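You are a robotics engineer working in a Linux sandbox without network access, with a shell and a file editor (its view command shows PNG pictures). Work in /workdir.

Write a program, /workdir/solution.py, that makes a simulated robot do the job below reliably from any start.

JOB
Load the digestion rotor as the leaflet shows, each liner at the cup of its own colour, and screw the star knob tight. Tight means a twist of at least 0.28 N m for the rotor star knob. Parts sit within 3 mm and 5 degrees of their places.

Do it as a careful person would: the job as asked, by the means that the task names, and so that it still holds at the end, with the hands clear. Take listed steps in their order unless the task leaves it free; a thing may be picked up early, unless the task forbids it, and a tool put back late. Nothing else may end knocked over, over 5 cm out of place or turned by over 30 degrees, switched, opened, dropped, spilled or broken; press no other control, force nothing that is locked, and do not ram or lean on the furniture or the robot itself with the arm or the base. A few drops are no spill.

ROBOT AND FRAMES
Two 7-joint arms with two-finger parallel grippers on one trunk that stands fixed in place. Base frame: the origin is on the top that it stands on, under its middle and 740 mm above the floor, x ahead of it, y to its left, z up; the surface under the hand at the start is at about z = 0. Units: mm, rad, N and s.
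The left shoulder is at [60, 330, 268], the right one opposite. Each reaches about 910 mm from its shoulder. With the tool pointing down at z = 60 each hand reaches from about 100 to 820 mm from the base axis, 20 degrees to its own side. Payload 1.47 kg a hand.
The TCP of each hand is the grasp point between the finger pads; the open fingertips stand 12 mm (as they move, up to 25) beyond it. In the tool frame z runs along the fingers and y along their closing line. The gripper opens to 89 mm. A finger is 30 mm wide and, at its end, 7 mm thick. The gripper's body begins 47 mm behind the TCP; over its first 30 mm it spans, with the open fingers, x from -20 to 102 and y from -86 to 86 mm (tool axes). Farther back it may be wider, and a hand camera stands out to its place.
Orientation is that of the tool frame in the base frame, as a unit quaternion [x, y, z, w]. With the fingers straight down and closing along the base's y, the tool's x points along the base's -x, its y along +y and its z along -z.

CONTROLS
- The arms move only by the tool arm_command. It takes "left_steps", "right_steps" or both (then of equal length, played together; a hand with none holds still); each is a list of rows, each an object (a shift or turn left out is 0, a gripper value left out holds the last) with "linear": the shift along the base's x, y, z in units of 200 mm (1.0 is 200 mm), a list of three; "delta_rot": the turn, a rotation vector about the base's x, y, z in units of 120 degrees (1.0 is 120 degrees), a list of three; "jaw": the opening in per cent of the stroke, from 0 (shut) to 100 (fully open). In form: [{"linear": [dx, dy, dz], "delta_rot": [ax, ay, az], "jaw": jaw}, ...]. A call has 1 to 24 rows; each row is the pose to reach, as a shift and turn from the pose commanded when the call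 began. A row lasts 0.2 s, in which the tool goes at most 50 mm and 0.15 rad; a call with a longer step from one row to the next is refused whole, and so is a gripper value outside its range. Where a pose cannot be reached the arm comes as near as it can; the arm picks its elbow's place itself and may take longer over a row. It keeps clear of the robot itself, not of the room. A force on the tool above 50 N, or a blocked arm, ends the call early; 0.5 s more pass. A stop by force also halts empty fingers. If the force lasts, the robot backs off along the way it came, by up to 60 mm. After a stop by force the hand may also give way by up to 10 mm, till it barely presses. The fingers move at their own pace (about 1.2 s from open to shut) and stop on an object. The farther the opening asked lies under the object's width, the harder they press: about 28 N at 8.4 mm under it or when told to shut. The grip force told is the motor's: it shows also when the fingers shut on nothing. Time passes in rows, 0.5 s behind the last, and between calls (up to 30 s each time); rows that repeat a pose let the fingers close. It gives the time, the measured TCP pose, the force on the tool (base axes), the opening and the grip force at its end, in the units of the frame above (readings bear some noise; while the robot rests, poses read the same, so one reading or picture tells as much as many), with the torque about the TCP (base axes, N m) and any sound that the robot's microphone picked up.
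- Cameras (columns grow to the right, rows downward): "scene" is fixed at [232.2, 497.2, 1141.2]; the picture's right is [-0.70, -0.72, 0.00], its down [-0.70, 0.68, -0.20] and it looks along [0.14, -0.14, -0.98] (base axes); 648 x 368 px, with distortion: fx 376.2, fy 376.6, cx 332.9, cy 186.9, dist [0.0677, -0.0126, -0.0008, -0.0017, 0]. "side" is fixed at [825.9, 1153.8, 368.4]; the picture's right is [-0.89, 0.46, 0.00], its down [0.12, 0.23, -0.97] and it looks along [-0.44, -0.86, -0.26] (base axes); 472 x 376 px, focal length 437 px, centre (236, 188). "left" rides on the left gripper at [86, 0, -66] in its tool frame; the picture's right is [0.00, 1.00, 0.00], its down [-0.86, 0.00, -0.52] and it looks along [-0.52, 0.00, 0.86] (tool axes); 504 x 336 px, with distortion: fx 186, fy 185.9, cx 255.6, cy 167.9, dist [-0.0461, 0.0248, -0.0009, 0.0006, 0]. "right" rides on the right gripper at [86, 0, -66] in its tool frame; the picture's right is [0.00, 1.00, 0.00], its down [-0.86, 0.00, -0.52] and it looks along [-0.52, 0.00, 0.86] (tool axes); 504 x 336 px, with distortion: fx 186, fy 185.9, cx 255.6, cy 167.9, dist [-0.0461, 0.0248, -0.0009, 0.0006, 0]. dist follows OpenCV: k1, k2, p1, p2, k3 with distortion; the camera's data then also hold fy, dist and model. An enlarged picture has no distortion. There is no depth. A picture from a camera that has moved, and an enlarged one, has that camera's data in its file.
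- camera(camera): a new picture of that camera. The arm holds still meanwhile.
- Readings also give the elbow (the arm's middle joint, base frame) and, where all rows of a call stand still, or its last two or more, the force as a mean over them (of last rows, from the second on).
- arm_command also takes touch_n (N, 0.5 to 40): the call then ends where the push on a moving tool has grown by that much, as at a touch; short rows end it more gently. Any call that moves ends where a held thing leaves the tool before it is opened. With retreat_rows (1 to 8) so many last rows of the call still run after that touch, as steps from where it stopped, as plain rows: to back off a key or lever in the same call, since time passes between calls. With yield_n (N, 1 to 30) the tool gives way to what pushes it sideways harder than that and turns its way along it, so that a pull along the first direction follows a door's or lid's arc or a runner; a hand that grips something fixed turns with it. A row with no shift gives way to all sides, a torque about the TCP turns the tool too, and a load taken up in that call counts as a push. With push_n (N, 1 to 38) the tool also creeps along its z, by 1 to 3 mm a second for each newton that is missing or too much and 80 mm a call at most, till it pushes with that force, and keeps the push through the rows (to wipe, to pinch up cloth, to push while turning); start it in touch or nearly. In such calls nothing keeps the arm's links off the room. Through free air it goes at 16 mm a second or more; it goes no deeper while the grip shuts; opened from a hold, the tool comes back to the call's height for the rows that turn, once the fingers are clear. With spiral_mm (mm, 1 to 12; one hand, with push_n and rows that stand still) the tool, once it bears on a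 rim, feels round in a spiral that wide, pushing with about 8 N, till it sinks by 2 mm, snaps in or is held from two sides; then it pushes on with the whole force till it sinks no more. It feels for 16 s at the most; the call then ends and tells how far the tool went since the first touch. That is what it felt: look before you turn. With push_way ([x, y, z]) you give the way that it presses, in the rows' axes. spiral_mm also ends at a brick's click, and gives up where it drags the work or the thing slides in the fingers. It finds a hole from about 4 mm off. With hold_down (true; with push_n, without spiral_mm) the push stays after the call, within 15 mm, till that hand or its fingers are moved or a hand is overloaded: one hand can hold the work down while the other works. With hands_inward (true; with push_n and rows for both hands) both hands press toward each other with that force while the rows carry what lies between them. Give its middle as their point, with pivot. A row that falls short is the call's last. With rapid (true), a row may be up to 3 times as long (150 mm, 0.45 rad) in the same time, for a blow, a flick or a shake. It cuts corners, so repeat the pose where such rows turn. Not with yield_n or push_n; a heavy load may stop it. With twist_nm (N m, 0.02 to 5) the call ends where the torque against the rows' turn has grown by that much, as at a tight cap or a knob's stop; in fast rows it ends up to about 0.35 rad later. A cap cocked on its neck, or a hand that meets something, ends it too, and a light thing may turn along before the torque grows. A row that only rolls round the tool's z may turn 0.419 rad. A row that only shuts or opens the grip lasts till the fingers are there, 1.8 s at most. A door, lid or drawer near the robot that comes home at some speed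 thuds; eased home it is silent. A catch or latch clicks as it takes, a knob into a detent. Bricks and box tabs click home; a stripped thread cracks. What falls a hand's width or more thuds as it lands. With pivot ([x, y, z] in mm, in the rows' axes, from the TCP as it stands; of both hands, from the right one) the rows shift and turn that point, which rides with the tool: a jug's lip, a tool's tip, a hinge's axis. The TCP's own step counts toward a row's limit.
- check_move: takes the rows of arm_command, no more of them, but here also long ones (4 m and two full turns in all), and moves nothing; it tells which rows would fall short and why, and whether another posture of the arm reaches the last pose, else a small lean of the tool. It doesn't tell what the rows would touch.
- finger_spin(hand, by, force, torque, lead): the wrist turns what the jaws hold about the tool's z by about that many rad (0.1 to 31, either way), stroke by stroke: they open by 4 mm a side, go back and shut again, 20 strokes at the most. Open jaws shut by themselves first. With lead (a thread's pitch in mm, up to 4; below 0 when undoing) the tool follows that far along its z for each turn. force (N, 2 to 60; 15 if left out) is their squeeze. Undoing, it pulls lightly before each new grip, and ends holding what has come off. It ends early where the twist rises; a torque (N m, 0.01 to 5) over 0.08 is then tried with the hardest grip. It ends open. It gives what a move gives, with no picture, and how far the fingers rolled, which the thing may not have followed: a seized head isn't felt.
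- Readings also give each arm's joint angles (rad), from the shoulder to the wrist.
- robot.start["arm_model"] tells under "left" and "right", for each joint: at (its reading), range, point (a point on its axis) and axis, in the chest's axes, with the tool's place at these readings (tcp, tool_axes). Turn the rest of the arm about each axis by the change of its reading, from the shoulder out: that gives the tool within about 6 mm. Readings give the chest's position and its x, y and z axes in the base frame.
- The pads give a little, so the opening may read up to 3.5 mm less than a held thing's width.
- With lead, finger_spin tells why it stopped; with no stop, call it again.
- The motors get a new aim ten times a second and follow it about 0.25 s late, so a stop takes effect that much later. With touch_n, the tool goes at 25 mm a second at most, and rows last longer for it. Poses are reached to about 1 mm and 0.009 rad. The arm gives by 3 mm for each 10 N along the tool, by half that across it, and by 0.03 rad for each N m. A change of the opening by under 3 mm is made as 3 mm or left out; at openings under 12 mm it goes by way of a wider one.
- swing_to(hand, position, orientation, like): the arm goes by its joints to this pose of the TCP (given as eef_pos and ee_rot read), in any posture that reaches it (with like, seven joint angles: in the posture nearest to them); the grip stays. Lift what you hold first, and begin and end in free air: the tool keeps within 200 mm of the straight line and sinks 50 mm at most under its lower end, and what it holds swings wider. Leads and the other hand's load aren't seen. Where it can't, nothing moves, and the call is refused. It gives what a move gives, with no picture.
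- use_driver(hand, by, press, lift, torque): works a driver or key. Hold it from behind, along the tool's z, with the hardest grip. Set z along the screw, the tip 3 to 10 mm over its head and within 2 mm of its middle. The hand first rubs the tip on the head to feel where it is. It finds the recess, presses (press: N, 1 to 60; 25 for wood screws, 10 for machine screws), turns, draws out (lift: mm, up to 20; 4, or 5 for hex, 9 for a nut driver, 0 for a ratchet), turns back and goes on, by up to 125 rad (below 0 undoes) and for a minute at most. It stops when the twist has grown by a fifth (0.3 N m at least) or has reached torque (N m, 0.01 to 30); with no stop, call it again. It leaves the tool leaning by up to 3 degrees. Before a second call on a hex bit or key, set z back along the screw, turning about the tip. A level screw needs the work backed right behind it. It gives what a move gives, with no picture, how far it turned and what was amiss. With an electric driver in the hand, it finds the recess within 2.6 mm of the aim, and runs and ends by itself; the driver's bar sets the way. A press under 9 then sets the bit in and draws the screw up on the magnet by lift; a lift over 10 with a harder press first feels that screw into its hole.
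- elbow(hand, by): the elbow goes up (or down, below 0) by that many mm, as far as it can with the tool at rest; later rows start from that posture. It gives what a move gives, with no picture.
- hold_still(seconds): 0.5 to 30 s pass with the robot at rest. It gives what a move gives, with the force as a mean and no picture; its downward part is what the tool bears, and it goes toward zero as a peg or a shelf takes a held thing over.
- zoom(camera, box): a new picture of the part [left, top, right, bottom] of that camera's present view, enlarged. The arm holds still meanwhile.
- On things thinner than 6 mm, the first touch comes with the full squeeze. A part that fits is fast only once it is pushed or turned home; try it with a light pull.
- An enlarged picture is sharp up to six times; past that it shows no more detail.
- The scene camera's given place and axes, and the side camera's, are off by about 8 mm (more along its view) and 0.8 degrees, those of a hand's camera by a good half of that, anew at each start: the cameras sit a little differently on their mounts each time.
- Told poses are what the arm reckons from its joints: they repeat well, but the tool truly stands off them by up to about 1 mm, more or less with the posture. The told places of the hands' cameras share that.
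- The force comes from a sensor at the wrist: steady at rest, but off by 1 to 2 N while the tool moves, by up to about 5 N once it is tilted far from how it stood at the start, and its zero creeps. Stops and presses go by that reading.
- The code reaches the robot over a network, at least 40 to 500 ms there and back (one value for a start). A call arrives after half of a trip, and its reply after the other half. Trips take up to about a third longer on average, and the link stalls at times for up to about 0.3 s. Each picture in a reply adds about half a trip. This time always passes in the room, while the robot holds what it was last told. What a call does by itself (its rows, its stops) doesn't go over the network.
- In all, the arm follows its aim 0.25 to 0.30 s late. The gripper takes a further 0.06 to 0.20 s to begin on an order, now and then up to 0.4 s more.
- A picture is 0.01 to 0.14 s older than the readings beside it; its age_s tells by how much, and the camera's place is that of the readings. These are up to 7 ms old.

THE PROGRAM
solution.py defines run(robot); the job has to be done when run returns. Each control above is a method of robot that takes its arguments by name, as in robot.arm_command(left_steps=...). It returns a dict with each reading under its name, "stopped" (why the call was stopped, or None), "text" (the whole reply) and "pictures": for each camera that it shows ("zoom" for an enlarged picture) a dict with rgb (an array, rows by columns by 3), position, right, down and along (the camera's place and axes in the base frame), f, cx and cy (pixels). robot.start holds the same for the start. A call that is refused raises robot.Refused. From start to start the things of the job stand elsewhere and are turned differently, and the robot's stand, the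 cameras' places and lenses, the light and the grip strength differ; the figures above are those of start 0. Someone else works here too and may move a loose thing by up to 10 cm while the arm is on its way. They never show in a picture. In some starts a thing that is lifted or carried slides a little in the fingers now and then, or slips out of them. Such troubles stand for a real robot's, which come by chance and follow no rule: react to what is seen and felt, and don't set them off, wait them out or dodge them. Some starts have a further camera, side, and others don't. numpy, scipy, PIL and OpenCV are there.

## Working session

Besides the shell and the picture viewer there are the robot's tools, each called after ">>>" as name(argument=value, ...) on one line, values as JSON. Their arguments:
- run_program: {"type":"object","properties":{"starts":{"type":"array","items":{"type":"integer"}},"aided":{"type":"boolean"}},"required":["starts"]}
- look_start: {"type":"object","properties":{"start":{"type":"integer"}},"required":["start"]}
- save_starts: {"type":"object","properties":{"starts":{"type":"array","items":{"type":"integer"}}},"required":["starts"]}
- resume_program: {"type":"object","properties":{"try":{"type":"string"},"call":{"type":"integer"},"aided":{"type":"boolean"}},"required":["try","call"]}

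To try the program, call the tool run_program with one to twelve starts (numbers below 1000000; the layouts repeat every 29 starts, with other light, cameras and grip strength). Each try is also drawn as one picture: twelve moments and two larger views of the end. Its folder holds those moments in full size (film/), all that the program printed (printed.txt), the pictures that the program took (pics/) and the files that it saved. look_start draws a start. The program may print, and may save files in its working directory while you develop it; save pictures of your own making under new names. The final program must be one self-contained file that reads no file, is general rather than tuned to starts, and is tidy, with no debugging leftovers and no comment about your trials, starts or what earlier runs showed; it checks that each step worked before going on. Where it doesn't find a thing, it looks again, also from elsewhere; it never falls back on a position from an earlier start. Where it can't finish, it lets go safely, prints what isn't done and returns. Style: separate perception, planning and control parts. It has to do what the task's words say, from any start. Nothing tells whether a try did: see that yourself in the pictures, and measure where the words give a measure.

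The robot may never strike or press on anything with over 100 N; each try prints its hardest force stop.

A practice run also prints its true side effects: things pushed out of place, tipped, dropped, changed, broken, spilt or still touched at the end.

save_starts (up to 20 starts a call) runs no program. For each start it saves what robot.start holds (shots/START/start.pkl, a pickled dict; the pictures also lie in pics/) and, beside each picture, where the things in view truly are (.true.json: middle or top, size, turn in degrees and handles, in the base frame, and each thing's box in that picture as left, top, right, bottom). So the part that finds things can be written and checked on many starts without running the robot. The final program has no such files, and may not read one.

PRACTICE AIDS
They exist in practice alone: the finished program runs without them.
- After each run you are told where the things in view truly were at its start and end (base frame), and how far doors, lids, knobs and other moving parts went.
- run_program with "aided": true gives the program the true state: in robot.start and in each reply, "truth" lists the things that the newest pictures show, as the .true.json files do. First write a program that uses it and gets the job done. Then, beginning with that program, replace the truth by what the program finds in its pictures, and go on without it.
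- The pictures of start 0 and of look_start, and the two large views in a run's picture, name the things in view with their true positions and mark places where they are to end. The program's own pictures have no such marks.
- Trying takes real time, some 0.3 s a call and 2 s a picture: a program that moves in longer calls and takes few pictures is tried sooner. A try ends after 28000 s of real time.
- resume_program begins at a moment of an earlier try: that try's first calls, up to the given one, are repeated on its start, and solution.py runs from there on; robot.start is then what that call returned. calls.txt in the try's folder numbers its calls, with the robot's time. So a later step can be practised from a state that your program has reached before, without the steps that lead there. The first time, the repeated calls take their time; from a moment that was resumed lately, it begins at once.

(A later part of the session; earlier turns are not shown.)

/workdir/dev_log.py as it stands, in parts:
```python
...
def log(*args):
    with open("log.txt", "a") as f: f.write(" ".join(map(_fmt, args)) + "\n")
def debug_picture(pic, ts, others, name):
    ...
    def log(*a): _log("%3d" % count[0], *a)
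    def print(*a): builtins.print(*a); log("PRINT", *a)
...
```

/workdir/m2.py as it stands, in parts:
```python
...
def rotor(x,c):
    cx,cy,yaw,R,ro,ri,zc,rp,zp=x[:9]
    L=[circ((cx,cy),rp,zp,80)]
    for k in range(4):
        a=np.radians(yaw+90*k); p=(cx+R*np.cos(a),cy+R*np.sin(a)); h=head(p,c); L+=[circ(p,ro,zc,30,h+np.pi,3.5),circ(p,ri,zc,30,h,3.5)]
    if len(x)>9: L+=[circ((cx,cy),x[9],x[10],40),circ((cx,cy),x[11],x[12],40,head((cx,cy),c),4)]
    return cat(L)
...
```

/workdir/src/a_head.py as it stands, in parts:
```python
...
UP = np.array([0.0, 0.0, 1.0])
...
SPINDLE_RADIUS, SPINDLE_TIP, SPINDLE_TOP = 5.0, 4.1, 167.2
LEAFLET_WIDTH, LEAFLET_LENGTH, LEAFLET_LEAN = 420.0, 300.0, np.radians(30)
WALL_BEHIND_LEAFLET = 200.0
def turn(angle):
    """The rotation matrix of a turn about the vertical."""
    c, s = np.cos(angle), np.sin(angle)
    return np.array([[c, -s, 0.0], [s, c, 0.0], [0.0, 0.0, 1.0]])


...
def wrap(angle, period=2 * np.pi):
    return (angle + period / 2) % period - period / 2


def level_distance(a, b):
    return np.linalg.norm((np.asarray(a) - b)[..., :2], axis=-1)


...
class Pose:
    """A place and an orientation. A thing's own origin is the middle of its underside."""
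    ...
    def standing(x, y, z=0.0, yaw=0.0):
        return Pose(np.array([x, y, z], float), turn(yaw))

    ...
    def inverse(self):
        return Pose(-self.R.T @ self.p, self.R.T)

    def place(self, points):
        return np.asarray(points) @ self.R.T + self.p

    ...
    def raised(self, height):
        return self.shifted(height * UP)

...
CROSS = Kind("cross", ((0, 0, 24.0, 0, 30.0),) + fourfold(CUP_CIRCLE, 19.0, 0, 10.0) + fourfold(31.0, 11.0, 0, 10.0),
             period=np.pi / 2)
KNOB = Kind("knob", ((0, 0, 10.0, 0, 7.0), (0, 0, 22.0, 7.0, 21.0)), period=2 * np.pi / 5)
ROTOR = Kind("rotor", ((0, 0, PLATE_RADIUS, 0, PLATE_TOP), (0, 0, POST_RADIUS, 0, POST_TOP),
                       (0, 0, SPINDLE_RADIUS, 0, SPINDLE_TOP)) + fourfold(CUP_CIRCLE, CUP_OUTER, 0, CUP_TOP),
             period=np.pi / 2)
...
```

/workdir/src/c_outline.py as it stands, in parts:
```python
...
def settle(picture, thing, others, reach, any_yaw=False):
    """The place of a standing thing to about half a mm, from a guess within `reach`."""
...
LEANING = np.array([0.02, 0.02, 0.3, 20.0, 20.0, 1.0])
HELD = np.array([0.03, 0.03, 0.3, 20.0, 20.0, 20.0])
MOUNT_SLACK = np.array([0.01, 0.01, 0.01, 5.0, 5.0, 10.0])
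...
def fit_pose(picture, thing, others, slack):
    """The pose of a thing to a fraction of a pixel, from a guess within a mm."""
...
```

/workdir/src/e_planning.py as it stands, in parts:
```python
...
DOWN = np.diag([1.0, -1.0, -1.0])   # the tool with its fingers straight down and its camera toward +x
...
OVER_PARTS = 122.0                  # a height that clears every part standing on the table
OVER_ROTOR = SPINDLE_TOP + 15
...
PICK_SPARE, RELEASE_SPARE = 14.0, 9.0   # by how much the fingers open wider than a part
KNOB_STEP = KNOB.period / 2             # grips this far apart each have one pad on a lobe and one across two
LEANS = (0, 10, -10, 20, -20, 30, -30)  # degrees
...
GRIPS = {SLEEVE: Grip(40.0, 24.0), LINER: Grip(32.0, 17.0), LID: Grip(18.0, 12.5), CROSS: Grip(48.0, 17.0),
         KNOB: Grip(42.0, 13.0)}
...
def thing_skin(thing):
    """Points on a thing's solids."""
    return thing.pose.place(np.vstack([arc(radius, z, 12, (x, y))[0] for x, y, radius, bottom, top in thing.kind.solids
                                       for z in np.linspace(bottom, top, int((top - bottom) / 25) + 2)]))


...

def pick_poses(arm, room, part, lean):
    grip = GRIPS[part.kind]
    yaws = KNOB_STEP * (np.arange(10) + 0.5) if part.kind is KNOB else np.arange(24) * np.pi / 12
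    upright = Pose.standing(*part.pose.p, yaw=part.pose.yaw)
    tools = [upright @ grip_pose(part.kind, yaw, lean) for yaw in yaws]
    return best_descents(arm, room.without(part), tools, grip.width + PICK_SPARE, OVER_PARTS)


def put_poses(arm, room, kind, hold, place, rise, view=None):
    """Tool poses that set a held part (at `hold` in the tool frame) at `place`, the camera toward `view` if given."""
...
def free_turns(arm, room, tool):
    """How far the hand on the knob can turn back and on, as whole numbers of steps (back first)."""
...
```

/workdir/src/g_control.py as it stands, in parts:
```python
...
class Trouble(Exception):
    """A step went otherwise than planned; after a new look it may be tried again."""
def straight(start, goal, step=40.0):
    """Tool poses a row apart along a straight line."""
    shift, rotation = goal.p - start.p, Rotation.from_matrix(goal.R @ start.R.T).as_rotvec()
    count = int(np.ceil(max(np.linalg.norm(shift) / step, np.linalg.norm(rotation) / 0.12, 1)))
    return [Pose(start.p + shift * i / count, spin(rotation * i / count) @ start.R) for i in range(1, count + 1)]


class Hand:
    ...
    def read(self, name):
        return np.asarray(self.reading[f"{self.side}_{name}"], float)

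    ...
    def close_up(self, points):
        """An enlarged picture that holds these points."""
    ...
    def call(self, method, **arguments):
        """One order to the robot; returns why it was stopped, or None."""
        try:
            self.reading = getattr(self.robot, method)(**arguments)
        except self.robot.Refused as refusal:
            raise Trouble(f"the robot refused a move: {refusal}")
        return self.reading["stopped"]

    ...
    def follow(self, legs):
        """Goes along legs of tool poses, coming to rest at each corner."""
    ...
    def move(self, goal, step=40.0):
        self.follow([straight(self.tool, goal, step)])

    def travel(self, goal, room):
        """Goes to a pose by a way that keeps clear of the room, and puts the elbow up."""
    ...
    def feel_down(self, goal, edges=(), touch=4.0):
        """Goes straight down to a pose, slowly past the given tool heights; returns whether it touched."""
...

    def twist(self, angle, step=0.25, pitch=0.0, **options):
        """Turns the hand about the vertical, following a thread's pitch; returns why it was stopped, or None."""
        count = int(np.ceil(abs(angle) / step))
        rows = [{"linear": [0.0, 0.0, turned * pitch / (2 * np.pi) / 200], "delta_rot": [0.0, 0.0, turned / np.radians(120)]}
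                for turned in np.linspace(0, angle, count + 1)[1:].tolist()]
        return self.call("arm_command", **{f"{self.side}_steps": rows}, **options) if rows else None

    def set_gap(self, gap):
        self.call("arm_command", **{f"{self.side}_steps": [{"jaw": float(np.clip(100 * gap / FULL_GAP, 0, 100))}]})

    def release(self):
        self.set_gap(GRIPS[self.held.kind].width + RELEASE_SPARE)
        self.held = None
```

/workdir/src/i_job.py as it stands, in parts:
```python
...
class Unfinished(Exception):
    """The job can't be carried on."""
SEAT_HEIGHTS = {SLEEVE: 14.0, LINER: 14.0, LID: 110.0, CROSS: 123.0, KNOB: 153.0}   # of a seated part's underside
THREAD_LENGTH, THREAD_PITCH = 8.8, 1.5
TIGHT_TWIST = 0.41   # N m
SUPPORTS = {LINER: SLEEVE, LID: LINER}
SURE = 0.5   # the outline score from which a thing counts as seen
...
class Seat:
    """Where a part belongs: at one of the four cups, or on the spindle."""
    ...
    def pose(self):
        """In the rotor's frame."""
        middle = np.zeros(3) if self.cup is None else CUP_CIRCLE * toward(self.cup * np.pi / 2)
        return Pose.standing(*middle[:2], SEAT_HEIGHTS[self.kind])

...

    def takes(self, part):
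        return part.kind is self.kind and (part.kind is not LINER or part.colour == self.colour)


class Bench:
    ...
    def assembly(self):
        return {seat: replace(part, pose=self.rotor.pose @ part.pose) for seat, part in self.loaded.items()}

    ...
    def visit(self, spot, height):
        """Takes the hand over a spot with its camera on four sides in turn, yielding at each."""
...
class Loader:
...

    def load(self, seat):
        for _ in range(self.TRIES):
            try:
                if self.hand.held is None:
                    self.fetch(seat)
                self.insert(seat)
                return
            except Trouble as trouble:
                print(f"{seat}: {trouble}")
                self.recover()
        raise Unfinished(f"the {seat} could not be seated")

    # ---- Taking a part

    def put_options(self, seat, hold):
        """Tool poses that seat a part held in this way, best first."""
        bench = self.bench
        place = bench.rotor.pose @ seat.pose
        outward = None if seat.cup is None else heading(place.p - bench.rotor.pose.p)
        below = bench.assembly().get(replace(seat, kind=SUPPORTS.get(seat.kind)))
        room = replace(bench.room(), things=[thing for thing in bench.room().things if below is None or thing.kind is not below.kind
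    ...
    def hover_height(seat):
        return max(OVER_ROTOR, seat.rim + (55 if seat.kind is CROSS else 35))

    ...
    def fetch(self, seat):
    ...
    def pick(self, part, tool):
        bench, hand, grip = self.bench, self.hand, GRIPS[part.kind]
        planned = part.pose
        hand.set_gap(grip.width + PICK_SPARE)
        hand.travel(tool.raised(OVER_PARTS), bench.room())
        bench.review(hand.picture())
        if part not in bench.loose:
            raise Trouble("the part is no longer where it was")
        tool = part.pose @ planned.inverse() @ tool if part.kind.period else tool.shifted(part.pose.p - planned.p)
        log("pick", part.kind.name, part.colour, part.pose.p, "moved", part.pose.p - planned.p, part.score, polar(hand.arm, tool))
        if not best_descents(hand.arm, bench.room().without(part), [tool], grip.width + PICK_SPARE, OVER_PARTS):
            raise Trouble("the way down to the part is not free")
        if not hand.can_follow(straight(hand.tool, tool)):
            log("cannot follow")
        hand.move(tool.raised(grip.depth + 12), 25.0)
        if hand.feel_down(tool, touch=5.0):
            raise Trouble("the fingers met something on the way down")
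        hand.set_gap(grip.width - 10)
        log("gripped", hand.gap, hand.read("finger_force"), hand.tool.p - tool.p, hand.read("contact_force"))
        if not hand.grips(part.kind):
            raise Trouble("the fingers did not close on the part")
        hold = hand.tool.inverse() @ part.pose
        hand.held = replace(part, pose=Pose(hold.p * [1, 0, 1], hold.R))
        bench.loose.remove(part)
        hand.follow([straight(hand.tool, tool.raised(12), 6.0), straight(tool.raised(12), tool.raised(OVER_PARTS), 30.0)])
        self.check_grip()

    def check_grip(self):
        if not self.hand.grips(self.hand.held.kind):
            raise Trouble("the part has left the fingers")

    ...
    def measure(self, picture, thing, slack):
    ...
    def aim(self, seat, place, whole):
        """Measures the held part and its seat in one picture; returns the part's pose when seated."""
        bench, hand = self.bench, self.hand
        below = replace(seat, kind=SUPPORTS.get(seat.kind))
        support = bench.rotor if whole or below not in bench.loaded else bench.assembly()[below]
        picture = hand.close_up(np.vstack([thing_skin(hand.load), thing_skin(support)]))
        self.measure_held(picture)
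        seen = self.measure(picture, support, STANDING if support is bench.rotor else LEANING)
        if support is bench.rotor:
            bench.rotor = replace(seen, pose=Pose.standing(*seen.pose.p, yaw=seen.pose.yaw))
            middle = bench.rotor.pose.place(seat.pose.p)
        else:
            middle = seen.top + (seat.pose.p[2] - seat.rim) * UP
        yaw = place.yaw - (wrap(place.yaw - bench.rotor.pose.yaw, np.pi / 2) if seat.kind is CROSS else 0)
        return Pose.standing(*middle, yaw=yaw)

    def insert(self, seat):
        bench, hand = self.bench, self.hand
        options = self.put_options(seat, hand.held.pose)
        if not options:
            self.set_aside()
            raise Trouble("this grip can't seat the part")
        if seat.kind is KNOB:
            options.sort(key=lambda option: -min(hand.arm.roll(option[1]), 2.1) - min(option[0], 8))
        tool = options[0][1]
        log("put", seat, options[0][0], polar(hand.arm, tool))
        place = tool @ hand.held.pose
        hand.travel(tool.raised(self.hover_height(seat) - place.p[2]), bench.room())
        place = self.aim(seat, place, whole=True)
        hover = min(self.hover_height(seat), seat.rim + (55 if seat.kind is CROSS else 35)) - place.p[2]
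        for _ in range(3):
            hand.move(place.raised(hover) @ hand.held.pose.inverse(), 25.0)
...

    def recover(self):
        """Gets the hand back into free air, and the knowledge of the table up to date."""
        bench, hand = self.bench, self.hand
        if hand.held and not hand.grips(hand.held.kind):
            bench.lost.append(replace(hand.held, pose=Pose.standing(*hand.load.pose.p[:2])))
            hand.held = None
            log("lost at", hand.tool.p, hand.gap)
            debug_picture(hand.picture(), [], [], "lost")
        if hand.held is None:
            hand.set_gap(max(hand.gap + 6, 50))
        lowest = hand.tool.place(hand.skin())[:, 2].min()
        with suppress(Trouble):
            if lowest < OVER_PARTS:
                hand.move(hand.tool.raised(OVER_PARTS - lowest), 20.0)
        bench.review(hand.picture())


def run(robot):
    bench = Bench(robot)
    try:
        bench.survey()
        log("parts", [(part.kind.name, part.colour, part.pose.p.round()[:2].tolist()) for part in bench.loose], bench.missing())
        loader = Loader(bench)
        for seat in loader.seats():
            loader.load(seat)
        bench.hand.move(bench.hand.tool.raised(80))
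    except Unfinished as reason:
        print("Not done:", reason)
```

```bash
cd /workdir; cp -r src src_bak1; python3 - <<'EOF'
import re
p='src/i_job.py'
s=open(p).read()

# ---- load loop
old=s[s.index("    def load(self, seat):"):s.index("    # ---- Taking a part")]
new='''    def keep_trying(self, task, step, *arguments):
        for _ in range(self.TRIES):
            try:
                return step(*arguments)
            except Trouble as trouble:
                print(f"{task}: {trouble}")
                self.recover()
        raise Unfinished(f"the {task} did not succeed")

    def load(self, seat):
        if seat not in self.bench.loaded:
            if self.hand.held is None:
                self.fetch(seat)
            self.insert(seat)
        self.inspect(seat)

'''
s=s.replace(old,new)

old=s[s.index("        if seat.kind is KNOB:\n            return self.screw"):s.index("    def recover(self):")]
new='''        edges = [rim, tool.p[2]] + {CROSS: [tool.p[2] + 15], KNOB: [rim - 5]}.get(seat.kind, [])
        free = THREAD_LENGTH if seat.kind is KNOB else 0.0
        touched = hand.feel_down(tool.raised(free - (1 if free else 3)), edges)
        self.check_grip()
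        if seat.kind is KNOB:
            hand.twist(max(free_turns(hand.arm, bench.room(), hand.tool)[1] * KNOB_STEP, -4.5), push_n=5.0)
        short = hand.tool.p[2] - tool.p[2] - free
        log("  down", touched, "short", short, hand.tool.p - tool.p, hand.read("contact_force"), hand.gap)
        if short > (1.5 if free else 4.0):
            hand.move(hand.tool.raised(hover - free - short), 10.0)
            raise Trouble(f"the part stopped {short:.0f} mm short of its seat")
        part = hand.load
        bench.loaded[seat] = replace(part, pose=bench.rotor.pose.inverse() @ part.pose)
        hand.release()
        hand.move(hand.tool.raised(max(70.0, OVER_ROTOR + 25 - tool.p[2])), 20.0)

    def sight(self, seat):
        """Measures a loaded part from where the hand is or, failing that, from other sides."""
        bench, hand = self.bench, self.hand
        for _ in itertools.chain([None], bench.visit(bench.assembly()[seat].pose.p, 265.0)):
            part = bench.assembly()[seat]
            with suppress(Trouble):
                picture = hand.close_up(thing_skin(part))
                seen = self.measure_knob(picture, part) if seat.kind is KNOB else self.measure(picture, part, LEANING)
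                bench.loaded[seat] = replace(seen, pose=bench.rotor.pose.inverse() @ seen.pose)
                return seen
        return None

    def inspect(self, seat):
        """Checks that a part sits in its place, and takes it out again if not."""
        bench, hand = self.bench, self.hand
        part = self.sight(seat)
        if part is None:
            bench.lost.append(bench.assembly()[seat])
            del bench.loaded[seat]
            raise Trouble("the part is not in its seat")
        log("  seated", seat, bench.loaded[seat].pose.p - seat.pose.p, np.degrees(part.pose.tilt))
        if seat.kind is KNOB or seat.holds(bench.loaded[seat]):
            return
        room = bench.room()
        room.things = [thing for thing in room.things if thing.kind is ROTOR or level_distance(thing.pose.p, part.pose.p) > 10]
        for lean in np.radians(LEANS):
            for _, tool in pick_poses(hand.arm, room, part, lean)[:1]:
                rise = self.hover_height(seat) - part.pose.p[2]
                hand.set_gap(GRIPS[part.kind].width + RELEASE_SPARE)
                hand.travel(tool.raised(rise), bench.room())
                self.grip(part, tool)
                del bench.loaded[seat]
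                hand.move(tool.raised(rise), 8.0)
                raise Trouble("the part sat off its place")
        raise Unfinished(f"the {seat} sits off its place")

    # ---- The knob

    def measure_knob(self, picture, knob):
        """The knob on the spindle, at any height of the thread and any turn."""
        screens = self.bench.screens(knob)
        guesses = [replace(knob, pose=Pose.standing(*knob.pose.p[:2], SEAT_HEIGHTS[KNOB] + height))
                   for height in np.arange(0, THREAD_LENGTH + 1, 1.5)]
        seen = max((settle(picture, guess, screens, 1.0, any_yaw=True) for guess in guesses), key=lambda thing: thing.score)
        seen = fit_pose(picture, replace(seen, pose=Pose(np.append(knob.pose.p[:2], seen.pose.p[2]), seen.pose.R)), screens, ON_SPINDLE)
        log("measure knob", seen.score, seen.pose.p - knob.pose.p, seen.pose.p[2], seen.pose.yaw)
        debug_picture(picture, [seen], screens, "knob")
        if seen.score < 0.7 * SURE:
            raise Trouble("the knob could not be made out")
        return seen

    def tighten(self):
        """Runs the knob down its thread, stroke by stroke, and tightens it; returns the twist."""
        bench, hand, seat = self.bench, self.hand, Seat(KNOB)
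        knob = self.sight(seat)
        if knob is None:
            raise Trouble("the knob is not to be seen on the spindle")
        room = bench.room()
        room.things = [thing for thing in room.things if thing.kind is not KNOB]
        grips = pick_poses(hand.arm, room, knob, 0.0, rise=70.0)
        if not grips:
            raise Unfinished("the knob is out of the hand's reach")
        wrench = Wrench(hand, grips[0][1], *free_turns(hand.arm, room, grips[0][1]))
        log("wrench", wrench.first, wrench.last, knob.pose.p[2])
        hand.set_gap(GRIPS[KNOB].width + PICK_SPARE)
        hand.travel(wrench.tool.raised(70), bench.room())
        hand.move(wrench.tool.raised(25), 25.0)
        if hand.feel_down(wrench.tool, touch=5.0):
            raise Trouble("the fingers met something on the way down")
        twist, left = 0.0, knob.pose.p[2] - seat.pose.p[2]
        for _ in range(80):
            if wrench.run(slowly=left - wrench.sunk < 2.0):
                twist = wrench.tighten(TIGHT_TWIST)
            if twist >= TIGHT_TWIST or wrench.sunk > left + 4.0:
                break
        hand.set_gap(GRIPS[KNOB].width + PICK_SPARE)
        hand.move(hand.tool.raised(70), 20.0)
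        if twist < TIGHT_TWIST:
            raise Trouble("the knob did not come tight")
        return twist

'''
s=s.replace(old,new)

# grip split out of pick
old=s[s.index("        hand.move(tool.raised(grip.depth + 12), 25.0)"):s.index("    def check_grip(self):")]
new='''        self.grip(part, tool)
        bench.loose.remove(part)
        hand.follow([straight(hand.tool, tool.raised(12), 6.0), straight(tool.raised(12), tool.raised(OVER_PARTS), 30.0)])
        self.check_grip()

    def grip(self, part, tool):
        """Comes down on a part from straight above and closes on it."""
        hand, grip = self.hand, GRIPS[part.kind]
        hand.move(tool.raised(grip.depth + 12), 25.0)
        if hand.feel_down(tool, touch=5.0):
            raise Trouble("the fingers met something on the way down")
        hand.set_gap(grip.width - 10)
        log("gripped", hand.gap, hand.read("finger_force"), hand.tool.p - tool.p, hand.read("contact_force"))
        if not hand.grips(part.kind):
            raise Trouble("the fingers did not close on the part")
        hold = hand.tool.inverse() @ part.pose
        hand.held = replace(part, pose=Pose(hold.p * [1, 0, 1], hold.R))

'''
s=s.replace(old,new)

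s=s.replace('''    def takes(self, part):
''','''    def holds(self, part):
        """Whether a part, with its pose in the rotor's frame, sits well within the tolerances."""
        middle = part.kind.height / 2 * UP
        askew = abs(wrap(part.pose.yaw, np.pi / 2)) if part.kind is CROSS else 0.0
        return np.linalg.norm(part.pose.place(middle) - self.pose.place(middle)) < 2.4 and max(part.pose.tilt, askew) < 0.06

    def takes(self, part):
''')
s=s.replace('''            middle = seen.top + (seat.pose.p[2] - seat.rim) * UP
''','''            middle = seen.top + (seat.pose.p[2] - seat.rim) * UP
            ideal = (bench.rotor.pose.place(seat.pose.p) - middle) * [1, 1, 0]
            middle += ideal * min(0.4 / np.linalg.norm(ideal), 1.0)
''')
s=s.replace('''            loader.load(seat)
''','''            loader.keep_trying(f"loading of the {seat}", loader.load, seat)
        twist = loader.keep_trying("tightening of the knob", loader.tighten)
        print(f"knob tightened to {twist:.2f} N m")
        loader.sight(Seat(KNOB))
        log("final knob", bench.loaded[Seat(KNOB)].pose.p)
''')
open(p,'w').write(s)

p='src/c_outline.py'
s=open(p).read()
s=s.replace('''HELD = np.array(''','''ON_SPINDLE = np.array([1e-4, 1e-4, 0.3, 0.3, 0.3, 20.0])
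HELD = np.array(''')
open(p,'w').write(s)

p='src/e_planning.py'
s=open(p).read()
s=s.replace("def pick_poses(arm, room, part, lean):","def pick_poses(arm, room, part, lean, rise=OVER_PARTS):")
s=s.replace("grip.width + PICK_SPARE, OVER_PARTS)\n\n\ndef put_poses","grip.width + PICK_SPARE, rise)\n\n\ndef put_poses")
open(p,'w').write(s)

p='src/a_head.py'
s=open(p).read()
s=s.replace('''LEAFLET_WIDTH,''','''THREAD_LENGTH, THREAD_PITCH = 8.8, 1.5
LEAFLET_WIDTH,''',1)
open(p,'w').write(s)
p='src/i_job.py'
s=open(p).read()
s=s.replace("THREAD_LENGTH, THREAD_PITCH = 8.8, 1.5\n","")
s=s.replace("TIGHT_TWIST = 0.41   # N m","TIGHT_TWIST = 0.38   # N m")
open(p,'w').write(s)

p='src/g_control.py'
s=open(p).read()
old=s[s.index("    def twist(self, angle"):s.index("    def set_gap(self")]
new='''    def twist(self, angle, step=0.25, pitch=0.0, rest=0, **options):
        """Turns the hand about the vertical, following a thread's pitch; returns why it was stopped, or None."""
        count = int(np.ceil(abs(angle) / step))
        rows = [{"linear": [0.0, 0.0, turned * pitch / (2 * np.pi) / 200], "delta_rot": [0.0, 0.0, turned / np.radians(120)]}
                for turned in np.linspace(0, angle, count + 1)[1:].tolist()]
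        return self.call("arm_command", **{f"{self.side}_steps": rows + rows[-1:] * rest}, **options) if rows else None

'''
s=s.replace(old,new)
s+='''

class Wrench:
    """A hand round the knob, which turns it clockwise in strokes between two limits (in knob steps from `tool`)."""

    def __init__(self, hand, tool, back, on):
        self.hand = hand
        self.tool = Pose(tool.p, turn(back * KNOB_STEP) @ tool.R)   # where the first stroke begins
        self.stroke = (back - on) * KNOB_STEP
        self.first, self.last = back, on
        self.used = 0.0    # of the present stroke
        self.sunk = 0.0    # mm of thread since the start
        self.zero = None   # the torque read with open fingers

    @property
    def twist(self):
        return self.hand.read("moment")[2] - self.zero

    def take_hold(self, needed):
        """Grips the knob with that much of the stroke still to come, going back for it if need be."""
        hand = self.hand
        if self.zero is not None and self.stroke - self.used >= needed:
            return
        hand.set_gap(GRIPS[KNOB].width + PICK_SPARE)
        back = KNOB_STEP * np.floor(self.used / KNOB_STEP + 0.1)
        if hand.twist(back, step=0.4):
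            raise Trouble("the hand was stopped on its way back")
        self.used -= back
        hand.move(Pose(self.tool.p - self.sunk * UP, turn(hand.tool.yaw) @ DOWN))
        self.zero = hand.read("moment")[2]
        hand.set_gap(GRIPS[KNOB].width - 10)
        if not hand.grips(KNOB):
            raise Trouble("the fingers did not close on the knob")

    def turn_on(self, angle, **options):
        start = self.hand.tool.yaw
        stopped = self.hand.twist(-angle, pitch=THREAD_PITCH, **options)
        turned = (start - self.hand.tool.yaw + 0.3) % (2 * np.pi) - 0.3
        self.used += turned
        self.sunk += turned * THREAD_PITCH / (2 * np.pi)
        log("  turned", angle, turned, self.sunk, self.hand.tool.p - self.tool.p + self.sunk * UP, self.hand.gap, self.hand.read("contact_force"), self.hand.read("moment"), self.twist)
        return stopped

    def run(self, slowly):
        """Turns the knob on while it goes lightly; returns whether it met resistance."""
        self.take_hold(0.3)
        step = 0.11 if slowly else 0.25
        return self.turn_on(min(self.stroke - self.used, 22 * step), step=step, twist_nm=0.1) is not None

    def tighten(self, wanted):
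        """Turns on in small steps until the twist stays at what is wanted; returns the twist."""
        self.take_hold(0.6)
        for _ in range(20):
            self.turn_on(0.035, rest=3)
            if self.twist >= wanted:
                first = self.twist
                self.hand.call("hold_still", seconds=1.0)
                log("  held", self.twist, self.hand.reading["text"][:400])
                if self.twist >= wanted:
                    return min(first, self.twist)
        return 0.0
'''
open(p,'w').write(s)
EOF
python3 build.py dev_log.py && python3 -c "import ast;ast.parse(open('solution.py').read())"; grep -n "def insert" -A28 src/i_job.py | tail -12
```

```text
409-            log("  off", hand.load.pose.p - place.p, np.degrees(hand.load.pose.tilt), hand.read("joint angles"))
410-            if level_distance(hand.load.pose.p, place.p) < 1.5 and hand.load.pose.tilt < 0.03:
411-                break
412-        tool = place @ hand.held.pose.inverse()
413-        rim = tool.p[2] + seat.rim - seat.pose.p[2]
414-        hand.move(tool.raised(rim - tool.p[2] + 8), 15.0)
415-        edges = [rim, tool.p[2]] + {CROSS: [tool.p[2] + 15], KNOB: [rim - 5]}.get(seat.kind, [])
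416-        free = THREAD_LENGTH if seat.kind is KNOB else 0.0
417-        touched = hand.feel_down(tool.raised(free - (1 if free else 3)), edges)
418-        self.check_grip()
419-        if seat.kind is KNOB:
420-            hand.twist(max(free_turns(hand.arm, bench.room(), hand.tool)[1] * KNOB_STEP, -4.5), push_n=5.0)
```

>>> run_program(starts=[5,6,7,8,9,10])

```text
start 5: the program ran to its end; ended at 437 s after 286 calls; force stops 0; side effects: none; picture: runs/012_start5/film.png
truly, at the start (base frame, mm): digestion rotor middle [273.0, 273.0, 84.0], turned -37.0 degrees; pressure sleeve middle [444.0, 191.0, 42.0], turned -41.0 degrees; red banded liner middle [299.0, -135.0, 52.0], turned 17.0 degrees; liner lid middle [495.0, 394.0, 14.0], turned 142.0 degrees; pressure sleeve middle [394.0, 420.0, 42.0], turned -157.0 degrees; yellow banded liner middle [230.0, 16.0, 52.0], turned -136.0 degrees; liner lid middle [414.0, 100.0, 14.0], turned 135.0 degrees; pressure sleeve middle [476.0, 303.0, 42.0], turned -126.0 degrees; green banded liner middle [341.0, 24.0, 52.0], turned 2.0 degrees; liner lid middle [366.0, 147.0, 14.0], turned -35.0 degrees; pressure sleeve middle [736.0, 240.0, 42.0], turned 134.0 degrees; blue banded liner middle [182.0, -25.0, 52.0], turned 49.0 degrees; liner lid middle [117.0, 193.0, 14.0], turned -104.0 degrees; rotor clamping cross middle [760.0, 418.0, 15.0], turned 116.0 degrees; rotor star knob middle [162.0, -134.0, 11.0], turned 6.0 degrees; leaflet middle [547.0, 14.0, 133.0], turned -137.0 degrees
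truly, at the end (base frame, mm): digestion rotor middle [273.0, 273.0, 84.0], turned -37.0 degrees; pressure sleeve middle [329.0, 280.0, 56.0], turned -10.0 degrees; red banded liner middle [299.0, -135.0, 52.0], turned 17.0 degrees; liner lid middle [495.0, 394.0, 14.0], turned 142.0 degrees; pressure sleeve middle [265.0, 328.0, 56.0], turned -91.0 degrees; yellow banded liner middle [230.0, 16.0, 52.0], turned -136.0 degrees; liner lid middle [414.0, 100.0, 14.0], turned 135.0 degrees; pressure sleeve middle [456.0, 246.0, 42.0], turned -138.0 degrees; green banded liner middle [341.0, 24.0, 52.0], turned 2.0 degrees; liner lid middle [366.0, 147.0, 14.0], turned -35.0 degrees; pressure sleeve middle [395.0, 420.0, 42.0], turned 97.0 degrees; blue banded liner middle [182.0, -25.0, 52.0], turned 49.0 degrees; liner lid middle [117.0, 193.0, 14.0], turned -104.0 degrees; rotor clamping cross middle [760.0, 418.0, 15.0], turned 116.0 degrees; rotor star knob middle [162.0, -134.0, 11.0], turned 6.0 degrees; leaflet middle [547.0, 14.0, 133.0], turned -137.0 degrees
loading of the sleeve at the green cup: the part is no longer where it was
loading of the sleeve at the red cup: no grip was found that can seat the part
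loading of the sleeve at the red cup: the part is no longer where it was
loading of the sleeve at the red cup: the part is no longer where it was
loading of the sleeve at the red cup: the part is no longer where it was
loading of the sleeve at the red cup: no grip was found that can seat the part
loading of the sleeve at the red cup: no grip was found that can seat the part
loading of the sleeve at the red cup: no grip was found that can seat the part
Not done: the loading of the sleeve at the red cup did not succeed
real 223 s, cpu 41 s, calls 286

start 6: the program ran to its end; ended at 163 s after 99 calls; force stops 0; side effects: none; picture: runs/012_start6/film.png
truly, at the start (base frame, mm): digestion rotor middle [333.0, 281.0, 84.0], turned -4.0 degrees; pressure sleeve middle [94.0, 245.0, 42.0], turned 168.0 degrees; red banded liner middle [402.0, 52.0, 52.0], turned -44.0 degrees; liner lid middle [201.0, 568.0, 14.0], turned 46.0 degrees; pressure sleeve middle [166.0, 312.0, 42.0], turned -7.0 degrees; yellow banded liner middle [337.0, 112.0, 52.0], turned -136.0 degrees; liner lid middle [163.0, 227.0, 14.0], turned 8.0 degrees; pressure sleeve middle [258.0, 460.0, 42.0], turned -120.0 degrees; green banded liner middle [405.0, 137.0, 52.0], turned -53.0 degrees; liner lid middle [71.0, 154.0, 14.0], turned 60.0 degrees; pressure sleeve middle [510.0, 554.0, 42.0], turned -63.0 degrees; blue banded liner middle [268.0, 60.0, 52.0], turned -174.0 degrees; liner lid middle [457.0, -62.0, 14.0], turned 103.0 degrees; rotor clamping cross middle [248.0, 680.0, 15.0], turned -89.0 degrees; rotor star knob middle [230.0, -28.0, 11.0], turned -87.0 degrees; weighing paper box middle [628.0, -320.0, 25.0], turned -84.0 degrees
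truly, at the end (base frame, mm): digestion rotor middle [333.0, 281.0, 84.0], turned -4.0 degrees; pressure sleeve middle [94.0, 245.0, 42.0], turned 168.0 degrees; red banded liner middle [402.0, 52.0, 52.0], turned -44.0 degrees; liner lid middle [201.0, 568.0, 14.0], turned 46.0 degrees; pressure sleeve middle [291.0, 244.0, 56.0], turned -118.0 degrees; yellow banded liner middle [337.0, 112.0, 52.0], turned -136.0 degrees; liner lid middle [163.0, 227.0, 14.0], turned 8.0 degrees; pressure sleeve middle [376.0, 318.0, 56.0], turned -111.0 degrees; green banded liner middle [405.0, 137.0, 52.0], turned -53.0 degrees; liner lid middle [71.0, 154.0, 14.0], turned 60.0 degrees; pressure sleeve middle [297.0, 323.0, 56.0], turned 19.0 degrees; blue banded liner middle [268.0, 60.0, 52.0], turned -174.0 degrees; liner lid middle [457.0, -62.0, 14.0], turned 103.0 degrees; rotor clamping cross middle [248.0, 680.0, 15.0], turned -89.0 degrees; rotor star knob middle [230.0, -28.0, 11.0], turned -87.0 degrees; leaflet middle [594.0, 245.0, 133.0], turned -92.0 degrees
Not done: the part for the sleeve at the yellow cup is out of the hand's reach
real 93 s, cpu 15 s, calls 99

start 7: the program ran to its end; ended at 705 s after 430 calls; force stops 0; side effects: none; picture: runs/012_start7/film.png
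truly, at the start (base frame, mm): digestion rotor middle [316.0, 218.0, 84.0], turned -134.0 degrees; pressure sleeve middle [475.0, 258.0, 42.0], turned -18.0 degrees; red banded liner middle [244.0, -77.0, 52.0], turned -40.0 degrees; liner lid middle [144.0, 202.0, 14.0], turned 0.0 degrees; pressure sleeve middle [495.0, 583.0, 42.0], turned 145.0 degrees; yellow banded liner middle [398.0, 52.0, 52.0], turned -145.0 degrees; liner lid middle [564.0, 216.0, 14.0], turned -47.0 degrees; pressure sleeve middle [526.0, 378.0, 42.0], turned -127.0 degrees; green banded liner middle [268.0, 60.0, 52.0], turned -161.0 degrees; liner lid middle [453.0, 359.0, 14.0], turned -137.0 degrees; pressure sleeve middle [297.0, 415.0, 42.0], turned 116.0 degrees; blue banded liner middle [210.0, 23.0, 52.0], turned -2.0 degrees; liner lid middle [19.0, 174.0, 14.0], turned 29.0 degrees; rotor clamping cross middle [636.0, 459.0, 15.0], turned -139.0 degrees; rotor star knob middle [160.0, 97.0, 11.0], turned 82.0 degrees; leaflet middle [591.0, 27.0, 133.0], turned -133.0 degrees
truly, at the end (base frame, mm): digestion rotor middle [316.0, 218.0, 84.0], turned -135.0 degrees; pressure sleeve middle [316.0, 274.0, 56.0], turned 65.0 degrees; red banded liner middle [317.0, 274.0, 66.0], turned 88.0 degrees; liner lid middle [317.0, 162.0, 124.0], turned 27.0 degrees; pressure sleeve middle [316.0, 163.0, 56.0], turned 49.0 degrees; yellow banded liner middle [261.0, 218.0, 66.0], turned 106.0 degrees; liner lid middle [317.0, 274.0, 124.0], turned -7.0 degrees; pressure sleeve middle [372.0, 219.0, 56.0], turned -136.0 degrees; green banded liner middle [316.0, 163.0, 66.0], turned -173.0 degrees; liner lid middle [372.0, 219.0, 124.0], turned -169.0 degrees; pressure sleeve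 middle [260.0, 218.0, 56.0], turned -55.0 degrees; blue banded liner middle [372.0, 219.0, 66.0], turned 41.0 degrees; liner lid middle [261.0, 218.0, 124.0], turned 49.0 degrees; rotor clamping cross middle [317.0, 218.0, 138.0], turned -135.0 degrees; rotor star knob middle [316.0, 218.0, 164.0], turned -135.0 degrees; leaflet middle [591.0, 27.0, 133.0], turned -133.0 degrees
loading of the cross: the part stopped 28 mm short of its seat
loading of the cross: the part stopped 28 mm short of its seat
knob tightened to 0.41 N m
real 417 s, cpu 32 s, calls 430

start 8: the program ran to its end; ended at 620 s after 393 calls; force stops 0; side effects: none; picture: runs/012_start8/film.png
truly, at the start (base frame, mm): digestion rotor middle [348.0, 206.0, 84.0], turned -131.0 degrees; pressure sleeve middle [118.0, 213.0, 42.0], turned -32.0 degrees; red banded liner middle [194.0, -61.0, 52.0], turned -132.0 degrees; liner lid middle [665.0, 344.0, 14.0], turned -56.0 degrees; pressure sleeve middle [557.0, 395.0, 42.0], turned -90.0 degrees; yellow banded liner middle [232.0, 129.0, 52.0], turned -71.0 degrees; liner lid middle [324.0, 31.0, 14.0], turned -73.0 degrees; pressure sleeve middle [401.0, 413.0, 42.0], turned -140.0 degrees; green banded liner middle [247.0, 20.0, 52.0], turned 179.0 degrees; liner lid middle [56.0, 157.0, 14.0], turned -169.0 degrees; pressure sleeve middle [409.0, 62.0, 42.0], turned -27.0 degrees; blue banded liner middle [135.0, 83.0, 52.0], turned -71.0 degrees; liner lid middle [313.0, -44.0, 14.0], turned -142.0 degrees; rotor clamping cross middle [738.0, 529.0, 15.0], turned -93.0 degrees; rotor star knob middle [45.0, -79.0, 11.0], turned 40.0 degrees; leaflet middle [553.0, 2.0, 133.0], turned -133.0 degrees
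truly, at the end (base frame, mm): digestion rotor middle [348.0, 206.0, 84.0], turned -131.0 degrees; pressure sleeve middle [352.0, 150.0, 56.0], turned -46.0 degrees; red banded liner middle [345.0, 262.0, 66.0], turned -2.0 degrees; liner lid middle [345.0, 262.0, 124.0], turned -22.0 degrees; pressure sleeve middle [344.0, 262.0, 56.0], turned -23.0 degrees; yellow banded liner middle [293.0, 202.0, 66.0], turned -176.0 degrees; liner lid middle [405.0, 210.0, 124.0], turned -46.0 degrees; pressure sleeve middle [293.0, 202.0, 56.0], turned 47.0 degrees; green banded liner middle [353.0, 150.0, 66.0], turned -177.0 degrees; liner lid middle [353.0, 150.0, 124.0], turned -127.0 degrees; pressure sleeve middle [405.0, 210.0, 56.0], turned 12.0 degrees; blue banded liner middle [405.0, 210.0, 66.0], turned -15.0 degrees; liner lid middle [293.0, 202.0, 124.0], turned 166.0 degrees; rotor clamping cross middle [348.0, 206.0, 138.0], turned 138.0 degrees; rotor star knob middle [348.0, 206.0, 164.0], turned -177.0 degrees; leaflet middle [553.0, 2.0, 133.0], turned -133.0 degrees
loading of the lid at the yellow cup: the fingers did not close on the part
knob tightened to 0.47 N m
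real 386 s, cpu 29 s, calls 393

start 9: the program ran to its end; ended at 682 s after 383 calls; force stops 0; side effects: none; picture: runs/012_start9/film.png
truly, at the start (base frame, mm): digestion rotor middle [308.0, 208.0, 84.0], turned -147.0 degrees; pressure sleeve middle [565.0, 362.0, 42.0], turned -98.0 degrees; red banded liner middle [275.0, -99.0, 52.0], turned 28.0 degrees; liner lid middle [460.0, 517.0, 14.0], turned -128.0 degrees; pressure sleeve middle [453.0, 329.0, 42.0], turned 44.0 degrees; yellow banded liner middle [251.0, 24.0, 52.0], turned -151.0 degrees; liner lid middle [458.0, 121.0, 14.0], turned -163.0 degrees; pressure sleeve middle [661.0, 366.0, 42.0], turned 56.0 degrees; green banded liner middle [183.0, -18.0, 52.0], turned 132.0 degrees; liner lid middle [500.0, 267.0, 14.0], turned -18.0 degrees; pressure sleeve middle [591.0, 244.0, 42.0], turned -125.0 degrees; blue banded liner middle [75.0, 69.0, 52.0], turned 107.0 degrees; liner lid middle [148.0, 107.0, 14.0], turned 155.0 degrees; rotor clamping cross middle [628.0, 541.0, 15.0], turned 156.0 degrees; rotor star knob middle [89.0, -160.0, 11.0], turned -6.0 degrees; leaflet middle [557.0, 0.0, 133.0], turned -135.0 degrees
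truly, at the end (base frame, mm): digestion rotor middle [308.0, 208.0, 84.0], turned -148.0 degrees; pressure sleeve middle [364.0, 196.0, 56.0], turned -125.0 degrees; red banded liner middle [322.0, 262.0, 66.0], turned 147.0 degrees; liner lid middle [296.0, 153.0, 124.0], turned 170.0 degrees; pressure sleeve middle [254.0, 220.0, 56.0], turned 23.0 degrees; yellow banded liner middle [255.0, 219.0, 66.0], turned 114.0 degrees; liner lid middle [322.0, 263.0, 124.0], turned -138.0 degrees; pressure sleeve middle [296.0, 153.0, 56.0], turned -65.0 degrees; green banded liner middle [296.0, 152.0, 66.0], turned 136.0 degrees; liner lid middle [255.0, 220.0, 124.0], turned -116.0 degrees; pressure sleeve middle [321.0, 263.0, 56.0], turned -30.0 degrees; blue banded liner middle [364.0, 195.0, 66.0], turned 172.0 degrees; liner lid middle [364.0, 196.0, 124.0], turned -168.0 degrees; rotor clamping cross middle [309.0, 208.0, 138.0], turned 122.0 degrees; rotor star knob middle [308.0, 208.0, 164.0], turned 110.0 degrees; leaflet middle [557.0, 0.0, 133.0], turned -135.0 degrees
loading of the cross: the part stopped 28 mm short of its seat
knob tightened to 0.47 N m
real 425 s, cpu 31 s, calls 383

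start 10: the program ran to its end; ended at 705 s after 406 calls; force stops 0; side effects: none; picture: runs/012_start10/film.png
truly, at the start (base frame, mm): digestion rotor middle [269.0, -314.0, 84.0], turned -85.0 degrees; pressure sleeve middle [55.0, -191.0, 42.0], turned -14.0 degrees; red banded liner middle [517.0, -553.0, 52.0], turned 91.0 degrees; liner lid middle [480.0, 27.0, 14.0], turned 24.0 degrees; pressure sleeve middle [441.0, -254.0, 42.0], turned -38.0 degrees; yellow banded liner middle [328.0, -488.0, 52.0], turned -135.0 degrees; liner lid middle [119.0, -125.0, 14.0], turned 67.0 degrees; pressure sleeve middle [402.0, -151.0, 42.0], turned -97.0 degrees; green banded liner middle [408.0, -521.0, 52.0], turned -69.0 degrees; liner lid middle [407.0, -408.0, 14.0], turned -27.0 degrees; pressure sleeve middle [222.0, -75.0, 42.0], turned 65.0 degrees; blue banded liner middle [246.0, -536.0, 52.0], turned -107.0 degrees; liner lid middle [245.0, -605.0, 14.0], turned 75.0 degrees; rotor clamping cross middle [142.0, 83.0, 15.0], turned -20.0 degrees; rotor star knob middle [449.0, -665.0, 11.0], turned 23.0 degrees; leaflet middle [592.0, -295.0, 133.0], turned -92.0 degrees
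truly, at the end (base frame, mm): digestion rotor middle [268.0, -314.0, 84.0], turned -85.0 degrees; pressure sleeve middle [226.0, -278.0, 56.0], turned 7.0 degrees; red banded liner middle [226.0, -277.0, 66.0], turned -91.0 degrees; liner lid middle [304.0, -271.0, 124.0], turned 4.0 degrees; pressure sleeve middle [232.0, -357.0, 56.0], turned 161.0 degrees; yellow banded liner middle [232.0, -358.0, 66.0], turned 157.0 degrees; liner lid middle [311.0, -350.0, 124.0], turned -16.0 degrees; pressure sleeve middle [305.0, -271.0, 56.0], turned -68.0 degrees; green banded liner middle [312.0, -350.0, 66.0], turned -55.0 degrees; liner lid middle [226.0, -277.0, 124.0], turned 46.0 degrees; pressure sleeve middle [312.0, -350.0, 56.0], turned -28.0 degrees; blue banded liner middle [304.0, -271.0, 66.0], turned -34.0 degrees; liner lid middle [232.0, -357.0, 124.0], turned 81.0 degrees; rotor clamping cross middle [268.0, -314.0, 138.0], turned -85.0 degrees; rotor star knob middle [268.0, -314.0, 164.0], turned 171.0 degrees; leaflet middle [592.0, -295.0, 133.0], turned -92.0 degrees
knob tightened to 0.42 N m
real 414 s, cpu 33 s, calls 406
```

```bash
cd /workdir; grep -vE "hint|^ *[0-9]+ +pic|measure|held|  off" runs/012_start5/log.txt | cut -c1-230 | head -70
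```

```text
  3     [call 3 elbow] None 
  5     [call 5 elbow] None 
 10     [call 10 elbow] None 
 13     [call 13 elbow] None 
 14 calibration [10.28 -5.94 -2.77] [-0.02  2.03 -1.2 ] 0.16 [0.90 0.94 0.93 0.90]
 16     [call 16 elbow] None 
 28     [call 28 elbow] None 
 36     [call 36 elbow] None 
 39     [call 39 elbow] None 
 50     [call 50 elbow] None 
 51 gone sleeve [392.3  420.71  -0.03] 0.89
 54     [call 54 elbow] None 
 55 gone sleeve [443.53 191.13   0.  ] 0.91
 57     [call 57 elbow] None 
 61     [call 61 elbow] None 
 65     [call 65 elbow] None 
 68     [call 68 elbow] None 
 72 gone sleeve [474.67 303.09  -0.04] 0.90
 75 gone sleeve [392.51 420.85  -0.03] 0.89
 84     [call 84 elbow] None 
 87     [call 87 elbow] None 
 89 parts [[lid None [363.00 147.00]] [liner green [340.00 24.00]] [lid None [411.00 101.00]] [lid None [494.00 395.00]] [cross None [758.00 418.00]] [lid None [116.00 194.00]] [liner yellow [229.00 17.00]] [liner red [298.00 -133
 89 choice [[14.10 True] [16.50 True] [16.50 True] [16.50 True]]
 93 gone sleeve [443.57 190.98  -0.11] 0.94
 93 PRINT loading of the sleeve at the green cup: the part is no longer where it was
 96 choice [[14.10 True] [16.50 True] [16.50 True] [16.50 True]]
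103 gripped 39.10 20.9 [-0.17 -0.35 -0.06] [ 0.3 -0.6  0.3]
104 put sleeve at the green cup 16.50 [ -0.18 271.99  97.6    0.33   0.     0.01  -0.  ]
106     [call 106 elbow] None 
111     [call 111 arm_command] stopped in row 12 (left hand): the force on the tool changed by as much as was asked; the commanded pose now lies on the row's line, as far along as the tool got 
111   down True short -0.61 [ 0.33 -0.07 -0.61] [ 0.2 -0.4  0.8] 39.10
114   seated sleeve at the green cup [ 0.65 -0.08 -0.57] 0.10
114 choice [[11.90 True] [11.90 True] [11.90 True]]
121 gripped 39.10 21.4 [0.31 0.93 0.24] [ 0.2 -0.2  1. ]
122 put sleeve at the blue cup 11.91 [ -0.   203.56  97.54   1.68  -0.     0.     0.  ]
128     [call 128 arm_command] stopped in row 12 (left hand): the force on the tool changed by as much as was asked; the commanded pose now lies on the row's line, as far along as the tool got 
128   down True short -0.22 [ 0.54 -0.35 -0.22] [0.1 0.1 1. ] 39.10
131   seated sleeve at the blue cup [-0.27 -0.14 -0.17] 0.18
131 choice [[-15.90 False] [-13.20 False] [-18.40 False] [-15.30 False] [-16.50 False] [-15.50 False] [-20.10 False] [-17.40 False] [-18.60 False] [-18.90 False] [-22.20 False] [-19.50 False] [-20.70 False] [-21.00 False]]
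138 gripped 40.00 20.7 [-0.31  0.19  0.04] [ 0.6 -0.1  0.1]
143     [call 143 arm_command] stopped in row 7 (left hand): the force on the tool changed by as much as was asked; the commanded pose now lies on the row's line, as far along as the tool got 
145 choice [[-15.90 False] [-13.10 False] [-18.40 False] [-15.20 False] [-16.50 False] [-15.50 False] [-20.10 False] [-17.30 False] [-18.60 False] [-18.80 False] [-22.20 False] [-19.40 False] [-20.70 False] [-21.20 False]]
152 gripped 40.00 21.2 [0.1  0.36 0.14] [0.2 0.  0.2]
157     [call 157 arm_command] stopped in row 7 (left hand): the force on the tool changed by as much as was asked; the commanded pose now lies on the row's line, as far along as the tool got 
159 PRINT loading of the sleeve at the red cup: no grip was found that can seat the part
161 choice [[-15.90 False] [-13.10 False] [-18.40 False] [-15.20 False] [-16.50 False] [-15.50 False] [-20.10 False] [-17.30 False] [-18.60 False] [-18.90 False] [-22.20 False] [-19.40 False] [-20.70 False] [-21.10 False]]
164 gone sleeve [455.48 246.75   0.  ] 0.94
164 PRINT loading of the sleeve at the red cup: the part is no longer where it was
167 choice [[-15.90 False] [-13.10 False] [-18.40 False] [-15.20 False] [-16.50 False] [-15.60 False] [-20.10 False] [-17.30 False] [-18.60 False] [-18.90 False] [-22.20 False] [-19.40 False] [-20.70 False] [-21.10 False]]
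170 gone sleeve [454.64 246.72  -0.16] 0.93
170 PRINT loading of the sleeve at the red cup: the part is no longer where it was
172 choice [[-15.90 False] [-18.40 False] [-16.50 False] [-20.10 False] [-18.60 False] [-22.20 False] [-20.70 False]]
180 gripped 40.00 21.7 [ 0.14 -0.44  0.04] [0.3 0.  0.7]
186     [call 186 arm_command] stopped in row 6 (left hand): the force on the tool changed by as much as was asked; the commanded pose now lies on the row's line, as far along as the tool got 
188 choice [[-13.10 False] [-13.10 False] [-15.20 False] [-15.20 False] [-15.50 False] [-16.70 False] [-17.30 False] [-18.10 False] [-18.80 False] [-18.90 False] [-19.40 False] [-20.20 False] [-21.20 False] [-21.00 False]]
191 gone sleeve [454.43 247.06  -0.11] 0.93
191 PRINT loading of the sleeve at the red cup: the part is no longer where it was
193 choice [[-13.10 False] [-15.20 False] [-16.70 False] [-18.10 False] [-18.90 False] [-20.20 False] [-21.00 False]]
196     [call 196 elbow] None 
203 gripped 39.10 20.4 [0.17 0.04 0.14] [ 0.3 -0.1  0.1]
208     [call 208 arm_command] stopped in row 7 (left hand): the force on the tool changed by as much as was asked; the commanded pose now lies on the row's line, as far along as the tool got 
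210 choice [[-13.10 False] [-13.00 False] [-15.20 False] [-15.10 False] [-15.50 False] [-15.60 False] [-17.30 False] [-17.20 False] [-18.90 False] [-18.80 False] [-19.40 False] [-19.30 False] [-21.20 False] [-21.30 False]]
217 gripped 40.00 22.8 [-0.31  0.6   0.34] [ 0.6  0.2 -0.2]
222     [call 222 arm_command] stopped in row 7 (left hand): the force on the tool changed by as much as was asked; the commanded pose now lies on the row's line, as far along as the tool got 
224 PRINT loading of the sleeve at the red cup: no grip was found that can seat the part
226 choice [[-13.20 False] [-13.10 False] [-15.30 False] [-15.20 False] [-15.60 False] [-15.60 False] [-17.40 False] [-17.30 False] [-18.90 False] [-18.80 False] [-19.50 False] [-19.40 False] [-21.00 False] [-21.20 False]]
233 gripped 39.10 20.0 [ 0.25 -0.14  0.24] [ 0.4  0.  -0.1]
238     [call 238 arm_command] stopped in row 7 (left hand): the force on the tool changed by as much as was asked; the commanded pose now lies on the row's line, as far along as the tool got 
240 choice [[-13.20 False] [-13.00 False] [-15.30 False] [-15.10 False] [-15.60 False] [-15.60 False] [-17.30 False] [-17.20 False] [-18.90 False] [-18.80 False] [-19.40 False] [-19.30 False] [-21.10 False] [-21.30 False]]
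247 gripped 39.60 20.2 [-0.68  0.08  0.14] [ 0.1 -0.1 -0.3]
```

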